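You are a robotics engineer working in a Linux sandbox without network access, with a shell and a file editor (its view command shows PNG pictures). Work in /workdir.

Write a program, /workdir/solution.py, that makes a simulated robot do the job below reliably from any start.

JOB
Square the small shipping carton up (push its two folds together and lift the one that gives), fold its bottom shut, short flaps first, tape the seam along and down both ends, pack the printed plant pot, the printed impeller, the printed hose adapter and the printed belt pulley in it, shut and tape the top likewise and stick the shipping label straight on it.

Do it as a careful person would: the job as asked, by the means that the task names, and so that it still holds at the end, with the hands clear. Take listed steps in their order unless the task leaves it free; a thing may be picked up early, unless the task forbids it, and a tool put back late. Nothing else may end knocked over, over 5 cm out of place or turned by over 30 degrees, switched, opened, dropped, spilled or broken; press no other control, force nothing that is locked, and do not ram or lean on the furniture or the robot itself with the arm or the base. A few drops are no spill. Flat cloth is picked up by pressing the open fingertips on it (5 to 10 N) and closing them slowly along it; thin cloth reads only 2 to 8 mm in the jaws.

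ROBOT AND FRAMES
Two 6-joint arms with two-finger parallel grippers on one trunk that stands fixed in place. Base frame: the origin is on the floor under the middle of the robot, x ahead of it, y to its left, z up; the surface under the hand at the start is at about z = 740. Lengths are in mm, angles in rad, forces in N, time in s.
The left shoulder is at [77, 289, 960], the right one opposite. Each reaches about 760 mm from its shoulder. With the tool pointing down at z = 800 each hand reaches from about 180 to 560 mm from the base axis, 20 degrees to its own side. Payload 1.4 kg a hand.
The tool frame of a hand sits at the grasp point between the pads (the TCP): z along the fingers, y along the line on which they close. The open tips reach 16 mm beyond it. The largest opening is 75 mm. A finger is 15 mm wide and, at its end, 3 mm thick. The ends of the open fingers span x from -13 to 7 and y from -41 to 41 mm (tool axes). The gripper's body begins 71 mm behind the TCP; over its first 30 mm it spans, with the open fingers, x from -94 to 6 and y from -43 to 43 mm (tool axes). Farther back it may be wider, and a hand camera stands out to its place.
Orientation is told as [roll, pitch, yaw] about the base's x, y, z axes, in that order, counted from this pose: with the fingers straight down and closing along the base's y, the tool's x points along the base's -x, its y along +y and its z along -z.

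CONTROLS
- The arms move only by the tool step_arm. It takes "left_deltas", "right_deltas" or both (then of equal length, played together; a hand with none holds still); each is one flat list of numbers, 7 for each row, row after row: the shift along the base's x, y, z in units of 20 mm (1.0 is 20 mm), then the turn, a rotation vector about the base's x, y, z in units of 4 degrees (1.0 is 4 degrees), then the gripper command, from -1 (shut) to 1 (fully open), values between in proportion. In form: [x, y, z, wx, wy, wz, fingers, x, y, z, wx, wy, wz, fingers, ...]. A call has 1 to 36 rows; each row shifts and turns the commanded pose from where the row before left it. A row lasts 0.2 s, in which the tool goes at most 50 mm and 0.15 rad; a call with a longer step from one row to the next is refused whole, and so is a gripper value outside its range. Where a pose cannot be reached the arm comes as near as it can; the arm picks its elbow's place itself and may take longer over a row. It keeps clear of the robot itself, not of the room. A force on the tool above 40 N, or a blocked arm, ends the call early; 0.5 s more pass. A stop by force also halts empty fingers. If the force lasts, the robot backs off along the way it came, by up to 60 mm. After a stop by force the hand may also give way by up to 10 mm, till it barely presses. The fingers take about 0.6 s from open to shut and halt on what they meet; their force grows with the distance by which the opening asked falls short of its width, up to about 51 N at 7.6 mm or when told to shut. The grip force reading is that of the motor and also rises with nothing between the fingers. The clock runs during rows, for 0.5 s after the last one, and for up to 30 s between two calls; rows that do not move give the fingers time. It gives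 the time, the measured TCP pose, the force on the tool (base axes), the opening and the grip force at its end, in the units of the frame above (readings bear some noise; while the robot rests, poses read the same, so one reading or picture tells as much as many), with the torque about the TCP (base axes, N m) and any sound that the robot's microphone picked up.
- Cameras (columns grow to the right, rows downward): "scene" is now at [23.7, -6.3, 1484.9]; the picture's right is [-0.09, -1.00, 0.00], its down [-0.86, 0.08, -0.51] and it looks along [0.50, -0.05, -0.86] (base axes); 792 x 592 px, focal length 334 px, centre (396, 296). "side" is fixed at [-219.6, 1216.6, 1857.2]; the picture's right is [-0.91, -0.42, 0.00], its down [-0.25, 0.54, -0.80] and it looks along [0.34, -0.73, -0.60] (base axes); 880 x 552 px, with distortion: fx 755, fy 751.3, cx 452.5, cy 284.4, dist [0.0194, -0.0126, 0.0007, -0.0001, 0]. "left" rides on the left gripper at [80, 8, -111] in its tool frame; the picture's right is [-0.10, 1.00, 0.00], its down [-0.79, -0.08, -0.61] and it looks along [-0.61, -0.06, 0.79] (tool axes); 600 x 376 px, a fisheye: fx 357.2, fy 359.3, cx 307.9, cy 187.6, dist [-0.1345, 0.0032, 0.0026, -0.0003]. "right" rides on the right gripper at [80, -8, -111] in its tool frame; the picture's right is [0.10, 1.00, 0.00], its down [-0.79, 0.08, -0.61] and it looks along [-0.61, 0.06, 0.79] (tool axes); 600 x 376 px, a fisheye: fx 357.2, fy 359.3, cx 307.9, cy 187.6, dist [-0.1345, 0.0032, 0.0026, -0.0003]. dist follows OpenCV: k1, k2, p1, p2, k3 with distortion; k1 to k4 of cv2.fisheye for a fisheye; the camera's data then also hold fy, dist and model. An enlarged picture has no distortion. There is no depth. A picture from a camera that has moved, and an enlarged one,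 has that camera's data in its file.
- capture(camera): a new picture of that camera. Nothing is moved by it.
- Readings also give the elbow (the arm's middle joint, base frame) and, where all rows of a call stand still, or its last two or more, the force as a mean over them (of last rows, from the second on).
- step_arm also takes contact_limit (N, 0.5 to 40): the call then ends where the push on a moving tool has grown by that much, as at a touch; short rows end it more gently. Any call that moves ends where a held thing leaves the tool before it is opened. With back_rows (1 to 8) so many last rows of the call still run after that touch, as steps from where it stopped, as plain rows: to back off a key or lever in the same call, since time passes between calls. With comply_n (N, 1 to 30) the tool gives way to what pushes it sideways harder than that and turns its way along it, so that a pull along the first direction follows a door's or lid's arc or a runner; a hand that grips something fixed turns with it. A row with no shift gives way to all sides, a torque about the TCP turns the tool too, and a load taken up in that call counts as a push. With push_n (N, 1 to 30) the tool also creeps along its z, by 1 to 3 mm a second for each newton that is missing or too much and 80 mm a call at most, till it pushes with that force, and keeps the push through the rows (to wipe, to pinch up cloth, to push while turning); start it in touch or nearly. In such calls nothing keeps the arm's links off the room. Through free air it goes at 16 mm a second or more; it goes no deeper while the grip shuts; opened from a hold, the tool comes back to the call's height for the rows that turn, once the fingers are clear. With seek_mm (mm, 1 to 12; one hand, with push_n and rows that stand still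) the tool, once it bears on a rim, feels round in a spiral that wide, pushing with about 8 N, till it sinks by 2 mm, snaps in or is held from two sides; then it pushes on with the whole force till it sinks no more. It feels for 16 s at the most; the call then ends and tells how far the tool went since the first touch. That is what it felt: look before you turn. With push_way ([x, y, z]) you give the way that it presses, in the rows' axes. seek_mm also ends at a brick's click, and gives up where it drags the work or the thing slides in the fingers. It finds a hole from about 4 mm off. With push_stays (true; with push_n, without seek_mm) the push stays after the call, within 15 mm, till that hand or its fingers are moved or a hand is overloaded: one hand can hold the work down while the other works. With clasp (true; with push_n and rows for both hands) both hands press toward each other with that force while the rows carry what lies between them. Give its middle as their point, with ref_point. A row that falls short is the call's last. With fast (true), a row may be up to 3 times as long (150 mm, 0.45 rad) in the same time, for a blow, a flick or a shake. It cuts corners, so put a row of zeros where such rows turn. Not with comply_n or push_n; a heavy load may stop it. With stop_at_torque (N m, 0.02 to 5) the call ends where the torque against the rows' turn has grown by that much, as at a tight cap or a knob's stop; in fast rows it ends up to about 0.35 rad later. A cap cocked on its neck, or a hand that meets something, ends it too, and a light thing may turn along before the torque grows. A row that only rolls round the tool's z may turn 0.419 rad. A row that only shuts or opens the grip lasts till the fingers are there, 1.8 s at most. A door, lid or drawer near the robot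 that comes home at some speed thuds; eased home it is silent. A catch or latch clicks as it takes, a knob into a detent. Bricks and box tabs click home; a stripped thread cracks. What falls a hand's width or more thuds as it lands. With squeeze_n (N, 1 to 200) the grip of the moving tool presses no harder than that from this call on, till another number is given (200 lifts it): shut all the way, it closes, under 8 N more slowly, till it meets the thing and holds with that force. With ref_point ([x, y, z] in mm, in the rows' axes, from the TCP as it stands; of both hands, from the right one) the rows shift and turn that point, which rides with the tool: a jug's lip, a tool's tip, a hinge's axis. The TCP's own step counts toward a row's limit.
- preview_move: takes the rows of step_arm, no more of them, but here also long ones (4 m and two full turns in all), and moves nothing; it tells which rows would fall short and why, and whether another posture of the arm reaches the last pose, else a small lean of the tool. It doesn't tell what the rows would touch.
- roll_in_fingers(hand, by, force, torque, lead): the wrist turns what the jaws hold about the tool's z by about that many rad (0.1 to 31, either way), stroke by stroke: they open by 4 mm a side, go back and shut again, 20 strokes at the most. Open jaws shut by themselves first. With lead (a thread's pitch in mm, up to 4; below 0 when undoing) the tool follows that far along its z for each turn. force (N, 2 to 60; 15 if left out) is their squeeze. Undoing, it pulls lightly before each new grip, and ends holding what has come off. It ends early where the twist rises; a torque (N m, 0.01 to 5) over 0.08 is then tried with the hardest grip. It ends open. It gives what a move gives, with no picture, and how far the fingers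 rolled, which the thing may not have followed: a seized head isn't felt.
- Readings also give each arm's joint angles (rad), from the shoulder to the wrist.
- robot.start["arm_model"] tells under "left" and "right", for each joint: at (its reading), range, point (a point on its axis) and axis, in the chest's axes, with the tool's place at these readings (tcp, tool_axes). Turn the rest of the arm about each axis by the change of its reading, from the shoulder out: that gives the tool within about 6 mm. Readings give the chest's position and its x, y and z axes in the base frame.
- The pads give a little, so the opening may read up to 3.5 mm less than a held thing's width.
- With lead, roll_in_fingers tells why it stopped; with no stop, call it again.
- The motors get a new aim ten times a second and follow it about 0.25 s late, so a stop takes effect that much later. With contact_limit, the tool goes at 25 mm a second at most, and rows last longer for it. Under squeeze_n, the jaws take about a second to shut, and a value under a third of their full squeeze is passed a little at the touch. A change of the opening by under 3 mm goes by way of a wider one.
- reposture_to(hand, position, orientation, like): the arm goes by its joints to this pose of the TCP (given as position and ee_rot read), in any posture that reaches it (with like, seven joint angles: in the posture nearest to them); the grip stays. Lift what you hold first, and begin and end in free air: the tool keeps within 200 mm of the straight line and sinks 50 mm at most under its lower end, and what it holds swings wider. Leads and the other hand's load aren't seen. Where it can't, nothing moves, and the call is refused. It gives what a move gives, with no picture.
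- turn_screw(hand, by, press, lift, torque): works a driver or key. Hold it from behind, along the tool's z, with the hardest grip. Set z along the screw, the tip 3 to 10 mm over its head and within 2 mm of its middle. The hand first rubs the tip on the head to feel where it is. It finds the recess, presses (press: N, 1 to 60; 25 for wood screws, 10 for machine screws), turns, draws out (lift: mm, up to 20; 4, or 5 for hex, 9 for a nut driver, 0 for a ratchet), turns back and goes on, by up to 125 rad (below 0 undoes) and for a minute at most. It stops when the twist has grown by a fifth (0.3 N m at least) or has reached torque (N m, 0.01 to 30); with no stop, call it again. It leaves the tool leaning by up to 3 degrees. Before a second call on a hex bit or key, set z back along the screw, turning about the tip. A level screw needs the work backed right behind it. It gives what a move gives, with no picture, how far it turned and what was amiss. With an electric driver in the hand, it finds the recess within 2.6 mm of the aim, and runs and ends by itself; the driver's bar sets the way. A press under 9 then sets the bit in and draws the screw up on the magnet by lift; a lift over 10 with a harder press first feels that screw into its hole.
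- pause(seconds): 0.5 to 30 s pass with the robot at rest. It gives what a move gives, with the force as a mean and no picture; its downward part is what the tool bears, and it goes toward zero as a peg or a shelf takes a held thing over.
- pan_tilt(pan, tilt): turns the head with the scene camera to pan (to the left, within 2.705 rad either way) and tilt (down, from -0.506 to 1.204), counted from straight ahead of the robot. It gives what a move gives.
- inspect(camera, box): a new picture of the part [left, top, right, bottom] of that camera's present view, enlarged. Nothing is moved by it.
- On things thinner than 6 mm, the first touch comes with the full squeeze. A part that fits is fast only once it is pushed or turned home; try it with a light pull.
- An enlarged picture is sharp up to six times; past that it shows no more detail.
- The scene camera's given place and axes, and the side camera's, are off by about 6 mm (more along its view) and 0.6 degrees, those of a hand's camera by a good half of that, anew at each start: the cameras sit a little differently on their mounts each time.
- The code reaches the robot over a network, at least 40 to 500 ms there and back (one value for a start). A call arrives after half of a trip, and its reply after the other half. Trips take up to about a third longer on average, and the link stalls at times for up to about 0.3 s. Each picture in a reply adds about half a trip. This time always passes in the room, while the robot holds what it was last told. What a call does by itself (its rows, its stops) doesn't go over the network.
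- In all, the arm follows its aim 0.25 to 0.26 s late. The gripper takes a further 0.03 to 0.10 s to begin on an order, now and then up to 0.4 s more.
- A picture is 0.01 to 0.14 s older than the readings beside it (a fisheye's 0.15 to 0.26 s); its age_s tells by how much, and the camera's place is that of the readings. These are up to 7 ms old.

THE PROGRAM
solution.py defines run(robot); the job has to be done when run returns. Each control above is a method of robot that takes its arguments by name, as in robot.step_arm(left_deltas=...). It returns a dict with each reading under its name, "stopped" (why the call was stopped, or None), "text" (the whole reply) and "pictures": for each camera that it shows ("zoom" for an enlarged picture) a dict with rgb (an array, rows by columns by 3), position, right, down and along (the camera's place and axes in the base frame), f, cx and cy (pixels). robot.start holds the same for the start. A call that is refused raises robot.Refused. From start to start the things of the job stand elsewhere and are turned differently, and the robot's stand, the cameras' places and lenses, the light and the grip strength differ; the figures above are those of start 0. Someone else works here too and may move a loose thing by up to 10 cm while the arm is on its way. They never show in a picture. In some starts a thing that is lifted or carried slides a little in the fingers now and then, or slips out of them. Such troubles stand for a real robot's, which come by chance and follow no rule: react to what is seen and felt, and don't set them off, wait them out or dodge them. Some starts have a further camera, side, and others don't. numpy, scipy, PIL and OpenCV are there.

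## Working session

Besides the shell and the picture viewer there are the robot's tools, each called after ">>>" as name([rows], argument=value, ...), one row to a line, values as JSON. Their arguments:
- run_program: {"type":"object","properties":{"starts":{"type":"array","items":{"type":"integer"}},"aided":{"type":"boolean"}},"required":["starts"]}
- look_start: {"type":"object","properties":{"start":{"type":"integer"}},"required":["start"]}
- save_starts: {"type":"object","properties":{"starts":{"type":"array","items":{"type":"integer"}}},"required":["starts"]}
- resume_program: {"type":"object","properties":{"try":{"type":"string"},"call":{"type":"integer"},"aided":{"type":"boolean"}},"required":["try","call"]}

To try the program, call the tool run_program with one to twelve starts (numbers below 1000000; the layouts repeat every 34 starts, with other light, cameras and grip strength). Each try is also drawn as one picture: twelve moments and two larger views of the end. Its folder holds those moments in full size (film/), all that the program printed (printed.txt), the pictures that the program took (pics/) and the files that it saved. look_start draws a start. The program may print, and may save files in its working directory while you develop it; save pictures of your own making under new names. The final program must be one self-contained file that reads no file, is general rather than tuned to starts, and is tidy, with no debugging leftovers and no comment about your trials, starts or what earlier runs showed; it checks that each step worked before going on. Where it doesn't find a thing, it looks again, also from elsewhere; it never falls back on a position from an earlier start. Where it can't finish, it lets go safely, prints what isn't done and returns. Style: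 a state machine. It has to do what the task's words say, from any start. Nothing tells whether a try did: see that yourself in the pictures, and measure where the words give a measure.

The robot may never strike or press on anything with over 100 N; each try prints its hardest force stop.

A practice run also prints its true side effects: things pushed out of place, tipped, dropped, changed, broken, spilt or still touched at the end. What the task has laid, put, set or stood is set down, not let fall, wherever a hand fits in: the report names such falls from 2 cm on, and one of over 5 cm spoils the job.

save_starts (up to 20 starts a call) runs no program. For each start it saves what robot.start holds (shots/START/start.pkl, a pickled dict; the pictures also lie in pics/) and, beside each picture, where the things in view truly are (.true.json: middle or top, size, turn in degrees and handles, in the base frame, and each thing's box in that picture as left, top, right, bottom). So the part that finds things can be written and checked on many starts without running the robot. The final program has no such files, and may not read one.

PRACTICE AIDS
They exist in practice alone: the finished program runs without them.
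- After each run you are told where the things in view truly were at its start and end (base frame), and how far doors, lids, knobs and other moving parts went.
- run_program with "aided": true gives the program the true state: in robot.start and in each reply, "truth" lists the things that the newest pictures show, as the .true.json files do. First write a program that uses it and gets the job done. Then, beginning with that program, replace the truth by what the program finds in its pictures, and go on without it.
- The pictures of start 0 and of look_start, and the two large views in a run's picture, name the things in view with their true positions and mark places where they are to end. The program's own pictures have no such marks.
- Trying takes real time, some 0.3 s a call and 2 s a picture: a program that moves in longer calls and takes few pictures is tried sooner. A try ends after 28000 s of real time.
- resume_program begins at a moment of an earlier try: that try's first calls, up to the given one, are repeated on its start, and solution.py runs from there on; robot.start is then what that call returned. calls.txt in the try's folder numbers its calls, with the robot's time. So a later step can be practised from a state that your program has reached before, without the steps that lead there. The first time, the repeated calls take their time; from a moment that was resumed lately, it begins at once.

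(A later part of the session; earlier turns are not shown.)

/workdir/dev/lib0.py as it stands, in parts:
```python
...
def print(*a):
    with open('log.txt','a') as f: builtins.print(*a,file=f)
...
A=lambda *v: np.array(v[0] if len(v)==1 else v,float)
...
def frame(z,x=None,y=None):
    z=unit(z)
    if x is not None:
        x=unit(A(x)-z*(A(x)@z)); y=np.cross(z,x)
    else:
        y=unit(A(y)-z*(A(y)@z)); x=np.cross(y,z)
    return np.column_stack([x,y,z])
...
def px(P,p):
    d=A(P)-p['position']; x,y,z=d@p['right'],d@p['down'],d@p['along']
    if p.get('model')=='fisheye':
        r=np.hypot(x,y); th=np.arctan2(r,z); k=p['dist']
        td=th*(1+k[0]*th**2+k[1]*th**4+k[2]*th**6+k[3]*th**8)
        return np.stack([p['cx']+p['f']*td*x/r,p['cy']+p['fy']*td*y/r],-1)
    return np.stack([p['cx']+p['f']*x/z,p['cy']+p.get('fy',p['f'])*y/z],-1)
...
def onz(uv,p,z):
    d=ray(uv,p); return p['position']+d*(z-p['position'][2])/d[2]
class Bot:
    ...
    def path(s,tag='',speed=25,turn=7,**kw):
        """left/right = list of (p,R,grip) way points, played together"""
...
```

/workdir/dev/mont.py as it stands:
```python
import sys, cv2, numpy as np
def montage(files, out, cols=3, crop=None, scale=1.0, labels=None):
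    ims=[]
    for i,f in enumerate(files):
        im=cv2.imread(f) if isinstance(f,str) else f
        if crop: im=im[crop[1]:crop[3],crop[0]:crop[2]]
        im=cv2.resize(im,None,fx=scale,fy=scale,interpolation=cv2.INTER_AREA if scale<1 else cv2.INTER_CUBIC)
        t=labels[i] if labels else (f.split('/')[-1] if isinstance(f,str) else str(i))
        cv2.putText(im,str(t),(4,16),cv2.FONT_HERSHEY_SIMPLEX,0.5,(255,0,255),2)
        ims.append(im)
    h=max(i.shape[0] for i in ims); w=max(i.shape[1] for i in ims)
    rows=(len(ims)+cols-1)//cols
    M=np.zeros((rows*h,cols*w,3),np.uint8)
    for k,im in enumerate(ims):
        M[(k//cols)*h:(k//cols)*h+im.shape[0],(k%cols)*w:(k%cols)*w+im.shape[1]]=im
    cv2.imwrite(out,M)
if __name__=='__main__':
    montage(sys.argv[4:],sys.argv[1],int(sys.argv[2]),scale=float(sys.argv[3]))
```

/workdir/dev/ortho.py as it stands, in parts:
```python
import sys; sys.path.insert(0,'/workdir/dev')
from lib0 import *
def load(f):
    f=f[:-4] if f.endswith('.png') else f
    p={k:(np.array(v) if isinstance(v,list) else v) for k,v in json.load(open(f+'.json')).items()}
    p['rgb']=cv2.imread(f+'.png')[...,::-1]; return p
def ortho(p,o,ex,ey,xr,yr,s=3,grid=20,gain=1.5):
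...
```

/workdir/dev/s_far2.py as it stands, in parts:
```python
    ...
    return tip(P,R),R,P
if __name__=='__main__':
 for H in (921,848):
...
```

View /workdir/view/a.png

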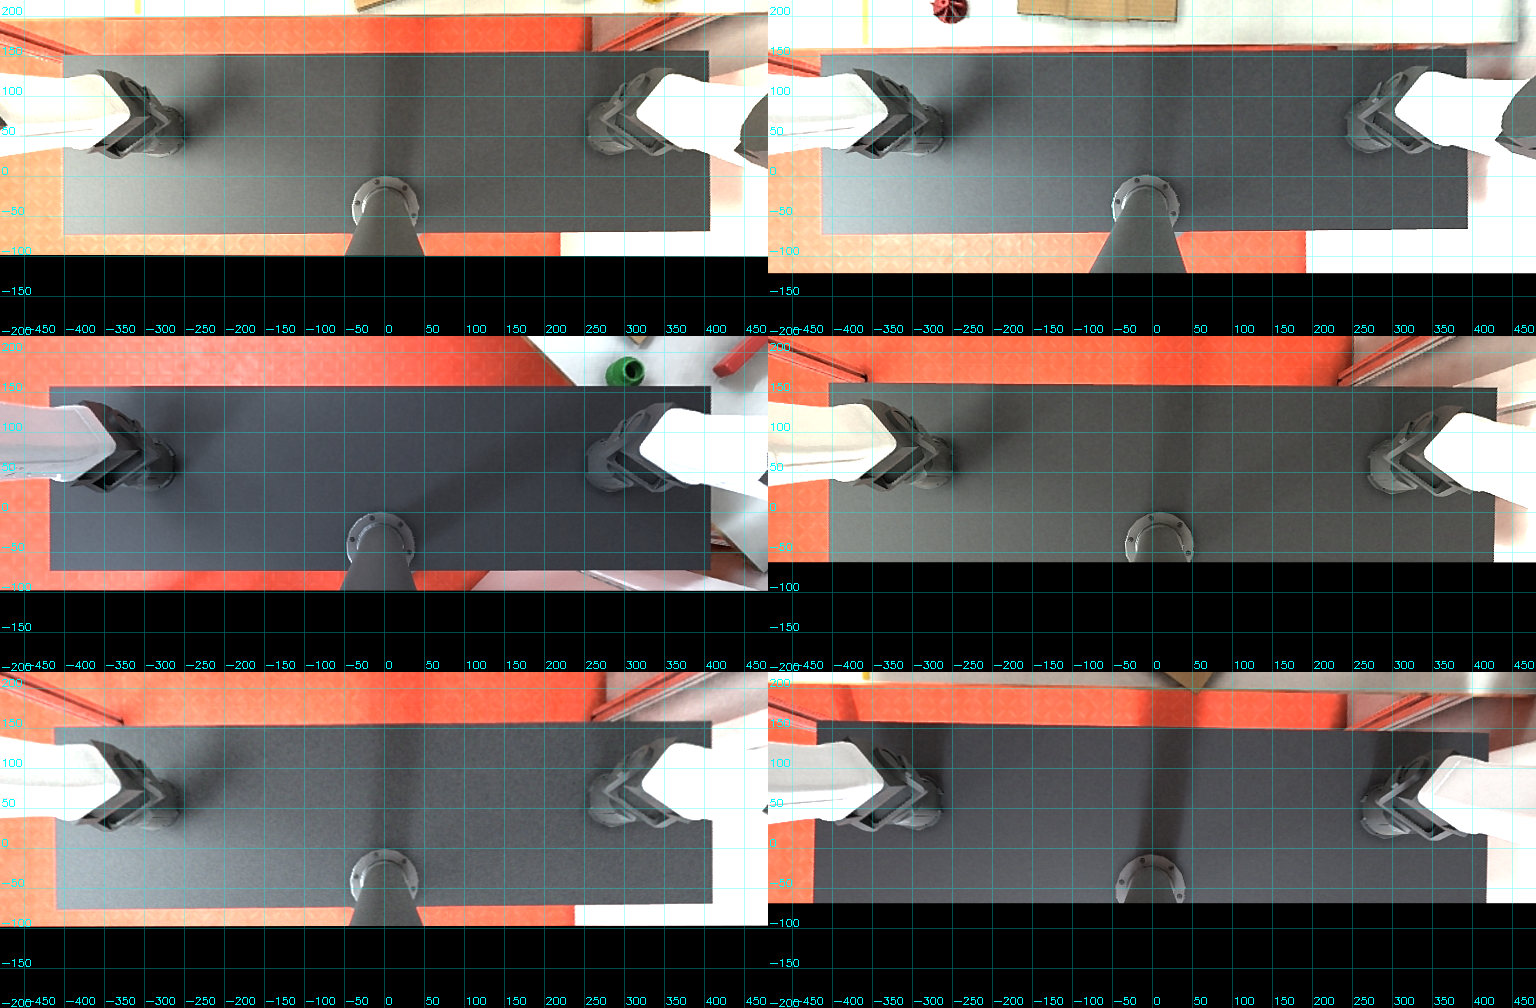

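View /workdir/shots/0/pics/000_side.png

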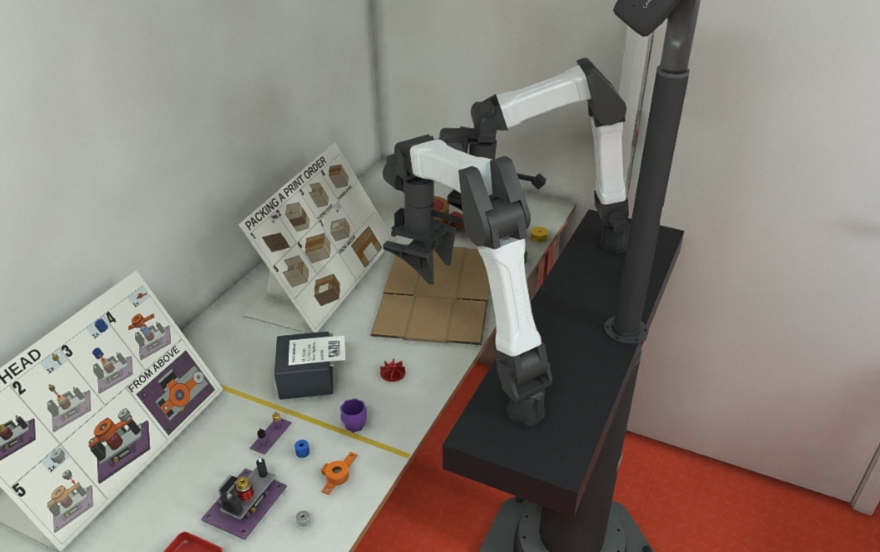

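```bash
cd /workdir; cat > src/00_geometry.py <<'E'
"""Make up a shipping carton, pack four printed parts in it, seal it and label it.

The job is a state machine (class Job). Each state looks before it acts, checks its result and names the next state.
Lengths are in mm and forces in N; angles are in degrees, except joint angles and the robot's own readings.
"""
import math
from collections import namedtuple

import cv2
import numpy as np
from scipy.optimize import least_squares, minimize
from scipy.spatial.transform import Rotation

X, Y, Z = np.eye(3)
HANDS = ("left", "right")
SIDE = {"left": 1, "right": -1}
OTHER = {"left": "right", "right": "left"}
TABLE = 740.0


class Trouble(Exception):
    """A step did not work; the state machine may try it again."""


# ---------------------------------------------------------------- geometry

def vec(*values):
    return np.array(values[0] if len(values) == 1 else values, float)


def norm(v):
    return math.sqrt(float(np.dot(v, v)))


def unit(v):
    return vec(v) / norm(v)


def level(v):
    return vec(v[0], v[1], 0)


def cross(a, b):
    return vec(a[1] * b[2] - a[2] * b[1], a[2] * b[0] - a[0] * b[2], a[0] * b[1] - a[1] * b[0])


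def sin(angle):
    return math.sin(math.radians(angle))


def cos(angle):
    return math.cos(math.radians(angle))


def wrap(angle, period=360):
    return (angle + period / 2) % period - period / 2


def heading(angle):
    return vec(cos(angle), sin(angle), 0)


def azimuth(v):
    return math.degrees(math.atan2(v[1], v[0]))


def rot(axis, angle):
    x, y, z = unit(axis)
    k = vec([0, -z, y], [z, 0, -x], [-y, x, 0])
    return np.eye(3) + sin(angle) * k + (1 - cos(angle)) * k @ k


def turn_between(a, b):
    """The rotation vector, in degrees, that turns axes a into axes b."""
    return np.degrees(Rotation.from_matrix(b @ a.T).as_rotvec())


def axes(z, x):
    """Right-handed axes with the given z, and x as near to the given one as can be."""
    z = unit(z)
    x = unit(x - z * (x @ z))
    return np.column_stack([x, cross(z, x), z])


def leaning(way, tilt):
    """The direction that is tilted from straight down towards a level way."""
    return sin(tilt) * way - cos(tilt) * Z


def steps(start, end, most):
    """Evenly spaced values after start, up to end, at most so far apart."""
    return np.linspace(start, end, max(1, math.ceil(abs(end - start) / most)) + 1)[1:]


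def corners(low, high):
    return vec([(x, y, z) for x in (low[0], high[0]) for y in (low[1], high[1]) for z in (low[2], high[2])])


def ring(x, y, z, radius, count=20):
    angles = np.linspace(0, 2 * math.pi, count, endpoint=False)
    return np.column_stack([x + radius * np.cos(angles), y + radius * np.sin(angles), np.full(count, z)])


def drum(x, y, radius, bottom, top):
    return np.vstack([ring(x, y, bottom, radius), ring(x, y, top, radius)])


def beads(a, b, radius, count):
    """A row of spheres (x, y, z, radius) from a to b."""
    return np.column_stack([np.linspace(a, b, count), np.full(count, radius)])


class Spot(namedtuple("Spot", "x y yaw")):
    """A place and a heading on the table."""

    @property
    def origin(self):
        return vec(self.x, self.y, TABLE)

    @property
    def axes(self):
        c, s = cos(self.yaw), sin(self.yaw)
        return vec([c, -s, 0], [s, c, 0], [0, 0, 1])

    @property
    def along(self):
        return heading(self.yaw)

    @property
    def across(self):
        """Square to the right of the heading: away from the robot, for a carton whose seam runs to the left."""
        return heading(self.yaw - 90)

    def at(self, along=0, across=0, height=0):
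        return self.origin + along * self.along + across * self.across + height * Z

    def put(self, points):
        """Points (or spheres) of a thing's own frame, x along the heading and z up from the table, in the base frame."""
        placed = np.array(points, float)
        placed[..., :3] = self.origin + placed[..., :3] @ self.axes.T
        return placed

    def towards(self, other, share):
        return Spot(self.x + share * (other.x - self.x), self.y + share * (other.y - self.y),
                    self.yaw + share * wrap(other.yaw - self.yaw))

    def off(self, other):
        """The distance and the angle to another spot."""
        return math.hypot(other.x - self.x, other.y - self.y), abs(wrap(other.yaw - self.yaw))


E
cat > dev/plate.py <<'E'
import sys,glob; sys.path.insert(0,'/workdir/dev')
from ortho import *
from scipy.optimize import least_squares
fs=sorted(glob.glob('runs/03[45]_start*/01_scene.png'))
def moved(p,x):
    B=np.column_stack([p['right'],p['down'],p['along']]); B2=B@Ro.from_rotvec(np.radians(x[3:])).as_matrix()
    return {**p,'position':p['position']+B@x[:3],'right':B2[:,0],'down':B2[:,1],'along':B2[:,2]}
def edges(p,g,x,reach):
    x0,x1,w,z=g
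    P=np.vstack([np.linspace((x1,-w+8,z),(x1,w-8,z),40),np.linspace((x0,-w+8,z),(x0,w-8,z),30),np.linspace((x0+5,w,z),(x1-5,w,z),25),np.linspace((x0+5,-w,z),(x1-5,-w,z),25)])
    N=np.repeat([X,-X,Y,-Y],[40,30,25,25],0); q=moved(p,x)
    o=np.arange(-reach-4,reach+4.01,.5); uv=px(P[:,None]+o[None,:,None]*N[:,None],q).astype(np.float32)
    v=cv2.remap(np.ascontiguousarray(p['rgb'][...,0]).astype(np.float32),uv[...,0]-.5,uv[...,1]-.5,cv2.INTER_LINEAR,borderValue=np.nan)
    v=cv2.GaussianBlur(v,(9,1),1.5); d=(v[:,8:]-v[:,:-8])/(v[:,:-8]+25); gr=v[:,5:-3]-v[:,3:-5]
    ok=np.isfinite(d).all(1); d=np.nan_to_num(d); k=np.nan_to_num(gr*(d>.3)).argmax(1); ok&=d.max(1)>.3
    return P[ok],N[ok],uv[np.arange(len(k)),k+4][ok]
def res(p,x,P,N,uv,z):
    q=moved(p,x); d=q['along']+(uv[:,:1]-q['cx'])/q['f']*q['right']+(uv[:,1:]-q['cy'])/q['f']*q['down']
    Q=q['position']+d*((z-q['position'][2])/d[:,2])[:,None]; return ((Q-P)*N).sum(1)
def calib(p,g):
    x=np.zeros(6)
    for reach,sc in ((28,4),(10,1.5),(5,.8)):
        P,N,uv=edges(p,g,x,reach)
        x=least_squares(lambda x:np.r_[res(p,x,P,N,uv,g[3]),x/A(4,4,8,.4,.4,.4)],x,loss='cauchy',f_scale=sc).x
    r=res(p,x,P,N,uv,g[3]); return x,[(round(float(np.median(r[N@n>.5])),1) if (N@n>.5).any() else None) for n in (X,-X,Y,-Y)],np.mean(abs(r)<1.5)
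if __name__=='__main__':
  np.set_printoptions(precision=2)
  for g in ((-70,150,400,900),(-70,150,400,893)):
    xs=[]
    for f in fs:
        x,r,k=calib(load(f),g); xs.append(x)
        if g[3]==900: print(f[9:16],x,r,round(k,2))
    print(g,np.mean(xs,0),np.std(xs,0))
E
python3 dev/plate.py
```

```text
(no output)
```

```bash
cd /workdir; python3 dev/plate.py; echo rc $?; tail -3 dev/plate.py; ls -la log.txt; tail -20 log.txt
```

```text
rc 0
        x,r,k=calib(load(f),g); xs.append(x)
        if g[3]==900: print(f[9:16],x,r,round(k,2))
    print(g,np.mean(xs,0),np.std(xs,0))
-rw-r--r-- 1 agent agent 2452 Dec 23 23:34 log.txt
start6/ [13.97  2.19 -1.32 -0.25 -0.83 -0.24] [0.2, 3.3, -0.1, -0.3] 0.79
start9/ [ 0.94  6.02 11.9  -0.77  0.21  0.1 ] [-0.0, None, 0.1, -0.0] 0.95
(-70, 150, 400, 900) [-0.59  3.52  5.76 -0.17 -0.   -0.06] [7.42 2.84 6.95 0.29 0.67 0.41]
(-70, 150, 400, 893) [ 1.93  7.02 11.84 -0.18 -0.15  0.03] [8.44 2.76 7.07 0.3  0.52 0.42]
start0/ [-0.92  1.17 -4.39  0.02  0.14  0.4 ] [0.1, 3.0, -0.2, 0.0] 0.68
start1/ [-13.34  -0.87  -3.56  -0.09   1.5   -0.53] [2.7, 0.3, -0.2, 0.0] 0.72
start7/ [-14.76   5.91   8.17  -0.23   1.31  -0.41] [0.1, 3.1, -0.2, -0.1] 0.78
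start10 [-0.46  4.   13.54 -0.71 -0.93 -0.16] [0.0, None, 0.1, 0.0] 0.97
start13 [13.01  2.26  6.35 -0.33 -0.54  0.67] [0.1, 3.1, -0.2, -0.2] 0.78
start19 [-0.92  7.33 18.05  0.13 -0.36 -1.  ] [-0.0, None, -0.0, 0.0] 1.0
start2/ [ 1.13  3.25  1.37 -0.06  0.28 -0.15] [0.0, None, -0.0, 0.1] 0.97
start20 [-1.19  3.28  7.9  -0.34 -0.1   0.31] [0.2, 3.2, -0.1, -0.2] 0.71
start22 [-1.62  2.81  4.89 -0.19 -0.15  0.25] [-0.0, None, 0.1, 0.0] 1.0
start25 [-0.62 -1.94 12.29  0.16 -0.06 -0.08] [0.0, None, 0.1, 0.0] 0.96
start28 [-2.17  8.49  9.6   0.22 -0.22 -0.09] [0.0, None, -0.0, 0.0] 0.97
start5/ [-1.29  5.31 -4.19  0.07 -0.29  0.13] [0.0, None, -0.0, -0.0] 1.0
start6/ [13.97  2.19 -1.32 -0.25 -0.83 -0.24] [0.2, 3.3, -0.1, -0.3] 0.79
start9/ [ 0.94  6.02 11.9  -0.77  0.21  0.1 ] [-0.0, None, 0.1, -0.0] 0.95
(-70, 150, 400, 900) [-0.59  3.52  5.76 -0.17 -0.   -0.06] [7.42 2.84 6.95 0.29 0.67 0.41]
(-70, 150, 400, 893) [ 1.93  7.02 11.84 -0.18 -0.15  0.03] [8.44 2.76 7.07 0.3  0.52 0.42]
```

```bash
cd /workdir; rm -f log.txt; sed -i 's/^def load(f):/import builtins; print=builtins.print\ndef load(f):/' dev/ortho.py; cat > dev/col.py <<'E'
import sys,glob; sys.path.insert(0,'/workdir/dev')
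from ortho import *
import colorsys
for d in sorted(glob.glob('runs/03[45]_start*')):
    if not os.path.exists(d+'/truth.json'): continue
    T=json.load(open(d+'/truth.json')); p=load(d+'/01_scene')
    def col(P,r=2,p=p):
        u,v=px(A(P),p).astype(int); return np.median(p['rgb'][v-r:v+r+1,u-r:u+r+1].reshape(-1,3),0)
    g=np.stack(np.meshgrid(np.arange(360,700,10),np.arange(-450,350,10),[740]),-1).reshape(-1,3); uv=px(g,p).astype(int); c=p['rgb'][uv[:,1],uv[:,0]].astype(float)
    ok=(c.min(1)>.7*c.max(1))&(c.max(1)>70); w=np.median(c[ok],0)
    def hsv(c): h,s,v=colorsys.rgb_to_hsv(*(c/w)); return '%3d %2d %3d'%(h*360,s*100,v*100)
    o=d[9:].ljust(8)+str(w.astype(int))
    for n in ('small shipping carton','printed plant pot','printed impeller','printed hose adapter','printed belt pulley','shipping label'):
        o+=' | '+(hsv(col(A(T[n]['centre'])+(A(0,-60,8) if 'carton' in n else 0))) if n in T else '   --     ')
    o+=' | '+hsv(col((156,60,900),1))+' | '+hsv(col((100,150,900)))
    print(o,[T.get(k,{}).get('centre') for k in ('red tape gun','label feeder')])
E
python3 dev/col.py; python3 dev/mont.py view/a.png 3 .65 runs/035_start5/0[346]*.png runs/035_start28/0[367]*.png runs/035_start19/0[234]*.png
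```

```text
start0  [167 164 148] |  32 40  74 | 263 81  12 |   0 58  89 | 120 100   2 |  46 77  98 | 227  4 141 |   7 71 112 | 226  7  31 [None, [546.0, 292.0, 777.0]]
start1  [143 147 139] |  32 38  81 | 262 54  59 |   3 81  35 | 125 49  44 |  46 75 101 | 238  3 150 |   8 65 107 | 216  9  33 [None, [388.0, 302.0, 777.0]]
start7  [140 146 149] |  29 38  72 | 267 52  51 |   2 80  37 | 118 67   4 | 265  9  18 | 254  1 130 | 353 41  45 | 225 10  32 [[321.0, -610.0, 769.0], None]
start10 [140 137 122] |  31 38  73 | 265 53  68 |   1 80  46 | 125 56  50 |  47 84  63 | 218  5 139 |  28 30  32 | 225  8  30 [None, None]
start13 [155 159 154] |  31 40  70 | 264 67  33 | 359 75  49 | 130 54  54 |  47 76 110 | 219  2 148 |   7 68 115 | 230  8  34 [None, None]
start19 [129 129 125] |  33 38  82 | 269 53  52 |   1 74  69 | 123 57  40 |  45 78 102 | 254  2 126 |   6 69 128 | 226 10  32 [None, None]
start2  [132 126 117] |  31 39  87 | 264 50  61 |   1 77  37 | 101 84   5 |  45 74 102 | 232  3 151 |   7 67 119 | 222  6  32 [None, [524.0, 326.0, 777.0]]
start20 [140 138 127] |  31 38  77 | 261 100   3 |   0 68  76 | 119 58  32 |  45 76  97 | 233  3 139 |   7 71 117 | 228  7  32 [None, None]
start22 [135 130 121] |  30 39  79 | 267 59  43 |   0 68  82 | 126 58  55 |  45 76 107 | 228  2 141 |   7 68 120 | 253  6  29 [None, None]
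start25 [137 140 137] |  30 39  77 | 263 75  17 |   1 70  69 | 126 51  48 |  44 76 105 | 238  2 131 |   6 72 112 | 238  9  32 [[506.0, -470.0, 769.0], None]
start28 [181 171 159] |  32 39  80 | 270 100  11 |   0 57  88 | 123 53  61 |  46 73 101 | 208  9 155 |   7 70 109 | 238  5  32 [[531.0, -402.0, 769.0], [548.0, 294.0, 777.0]]
start5  [131 137 133] |  30 40  70 | 254 87  11 |   1 73  67 | 128 60  55 |  44 78  96 | 234  3 144 |   6 56  97 | 235 10  31 [None, None]
start6  [133 133 128] |  31 38  83 | 254 89  14 |   1 71  49 | 117 59  17 |  44 77  96 | 221  3 150 |   3 59  57 | 240 10  31 [[486.0, -351.0, 769.0], None]
start9  [139 141 131] |  31 40  70 | 280 46  38 |   3 96  25 | 105 54  31 |  45 78  92 | 228  4 154 | 271  7  29 | 233  7  32 [[494.0, -356.0, 769.0], [511.0, 276.0, 777.0]]
```

View /workdir/view/a.png

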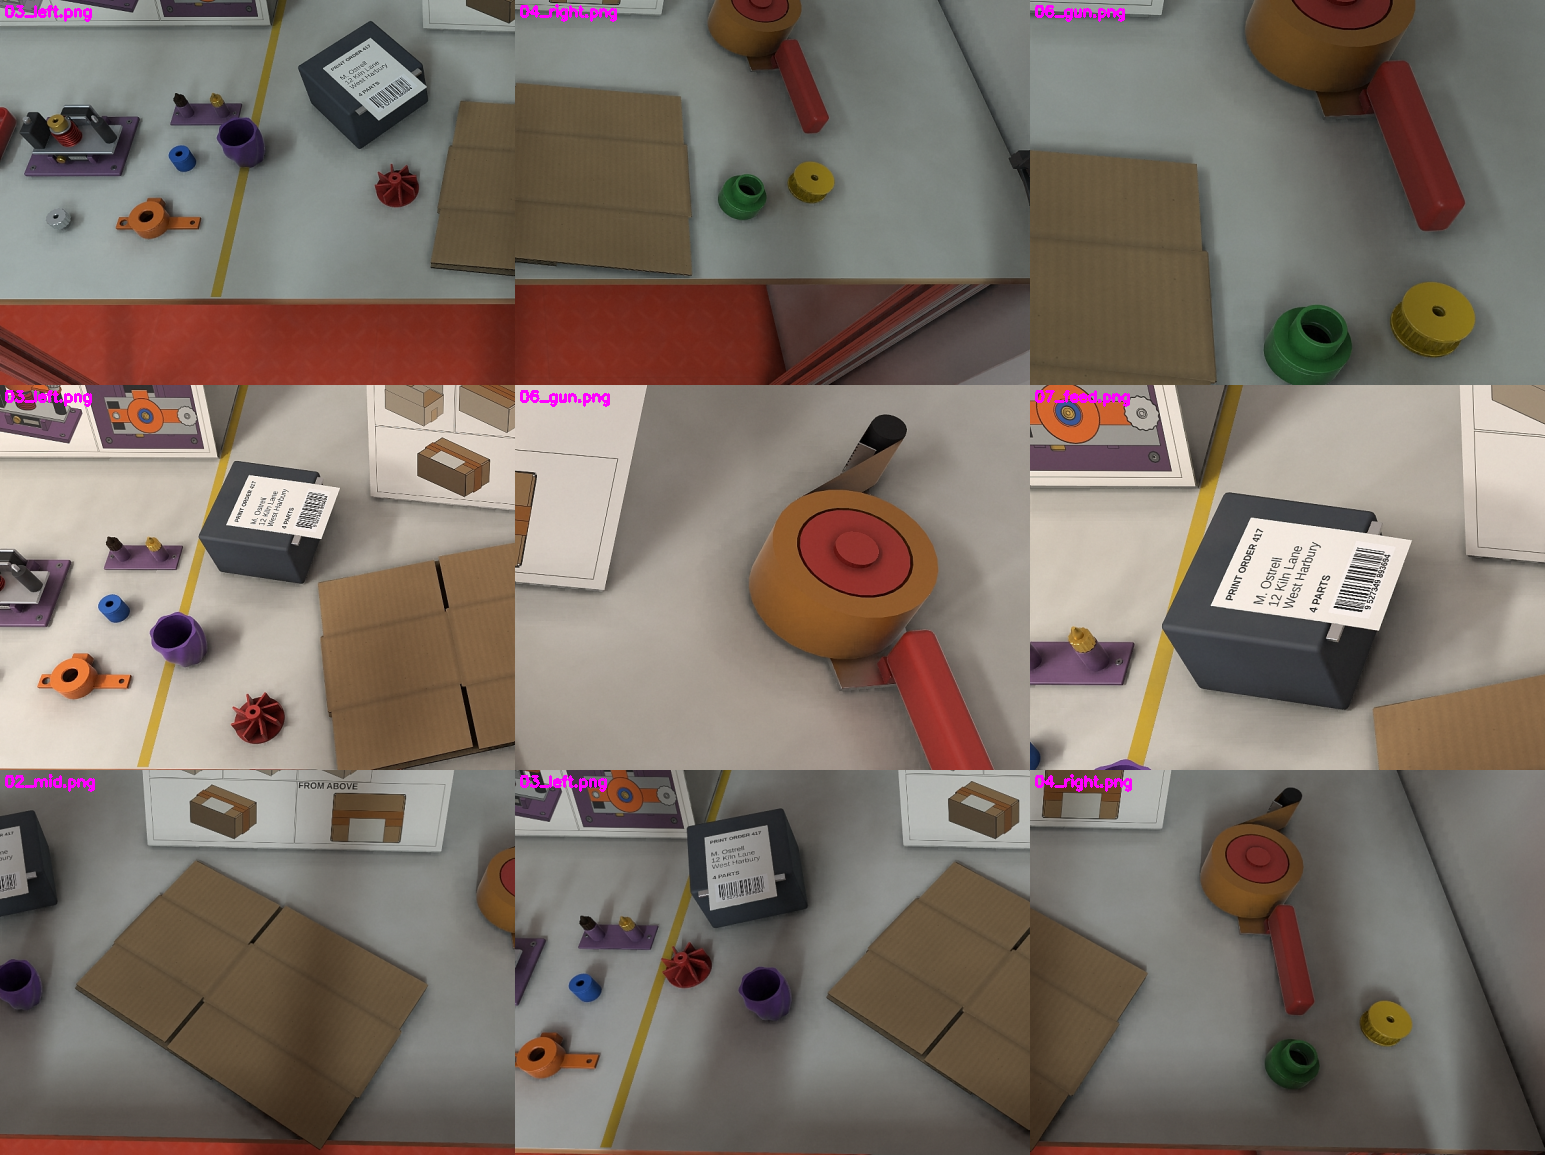

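```bash
cd /workdir; cat > dev/post.py <<'E'
import sys,glob; sys.path.insert(0,'/workdir/dev')
from plate import *
p=load('runs/035_start5/01_scene'); x,_,_=calib(p,(-73,150,400,900)); q=moved(p,x)
a,b=onz((349,192),q,740),onz((513,193.5),q,740); print(a,b,np.linalg.norm(a-b))
for z in (980,1000,1020,1040):
    c,d=onz((346,55),q,z),onz((534,58.5),q,z); print(z,c,d,np.linalg.norm(c-d),np.linalg.norm((c+d-a-b)/2))
o=(a+b)/2; ex=unit(b-a); n=np.cross(Z,ex)
ims=[]
for lean in (20,25):
    ey=math.sin(math.radians(lean))*n+math.cos(math.radians(lean))*Z
    ims.append(ortho(q,o,ex,ey,(-240,240),(-20,380),s=1.6,grid=40,gain=1.2))
cv2.imwrite('view/a.png',np.hstack(ims))
for d in sorted(glob.glob('runs/03[45]_start*/truth.json')):
    T=json.load(open(d))
    if 'label feeder' in T:
        f,l=T['label feeder'],T['shipping label']; print(f['size'],f['yaw'],l['yaw'],(A(l['centre'])-f['centre'])@rot(Z,f['yaw']))
    if 'red tape gun' in T: print(T['red tape gun'])
E
python3 dev/post.py
```

```text
[759.7 128.4 740. ] [ 752.2 -298.4  740. ] 426.8738618619826
980 [956.  120.8 980. ] [ 937.2 -313.2  980. ] 434.38296850817096 306.67735519356086
1000 [ 918.8  116.  1000. ] [ 900.7 -300.8 1000. ] 417.19154429368194 302.17433770324436
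1020 [ 881.6  111.3 1020. ] [ 864.3 -288.3 1020. ] 400.0001200791929 303.4869714636943
1040 [ 844.5  106.6 1040. ] [ 827.9 -275.9 1040. ] 382.8086958647038 310.5415183738721
[120.0, 118.0, 75.0] -57.0 -57.0 [ -0.2 -26.1  38. ]
[120.0, 118.0, 75.0] -72.0 -72.0 [  0.2 -25.3  38. ]
{'name': 'red tape gun', 'centre': [321.0, -610.0, 769.0], 'size': [307.0, 125.0, 58.0], 'yaw': -46.0, 'tilt': 0, 'foot_top_z': [740.0, 798.0], 'handles': [[244.0, -554.0, 769.0]]}
[120.0, 118.0, 75.0] -60.0 -60.0 [ -0.2 -26.4  38. ]
{'name': 'red tape gun', 'centre': [506.0, -470.0, 769.0], 'size': [307.0, 125.0, 58.0], 'yaw': 4.0, 'tilt': 0, 'foot_top_z': [740.0, 798.0], 'handles': [[414.0, -495.0, 769.0]]}
[120.0, 118.0, 75.0] -9.0 -9.0 [ -0.  -25.3  38. ]
{'name': 'red tape gun', 'centre': [531.0, -402.0, 769.0], 'size': [307.0, 125.0, 58.0], 'yaw': 6.0, 'tilt': 0, 'foot_top_z': [740.0, 798.0], 'handles': [[440.0, -428.0, 769.0]]}
{'name': 'red tape gun', 'centre': [486.0, -351.0, 769.0], 'size': [307.0, 125.0, 58.0], 'yaw': 0.0, 'tilt': 0, 'foot_top_z': [740.0, 798.0], 'handles': [[393.0, -369.0, 769.0]]}
[120.0, 118.0, 75.0] -45.0 -45.0 [  0.  -26.9  38. ]
{'name': 'red tape gun', 'centre': [494.0, -356.0, 769.0], 'size': [307.0, 125.0, 58.0], 'yaw': 10.0, 'tilt': 0, 'foot_top_z': [740.0, 798.0], 'handles': [[405.0, -389.0, 769.0]]}
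```

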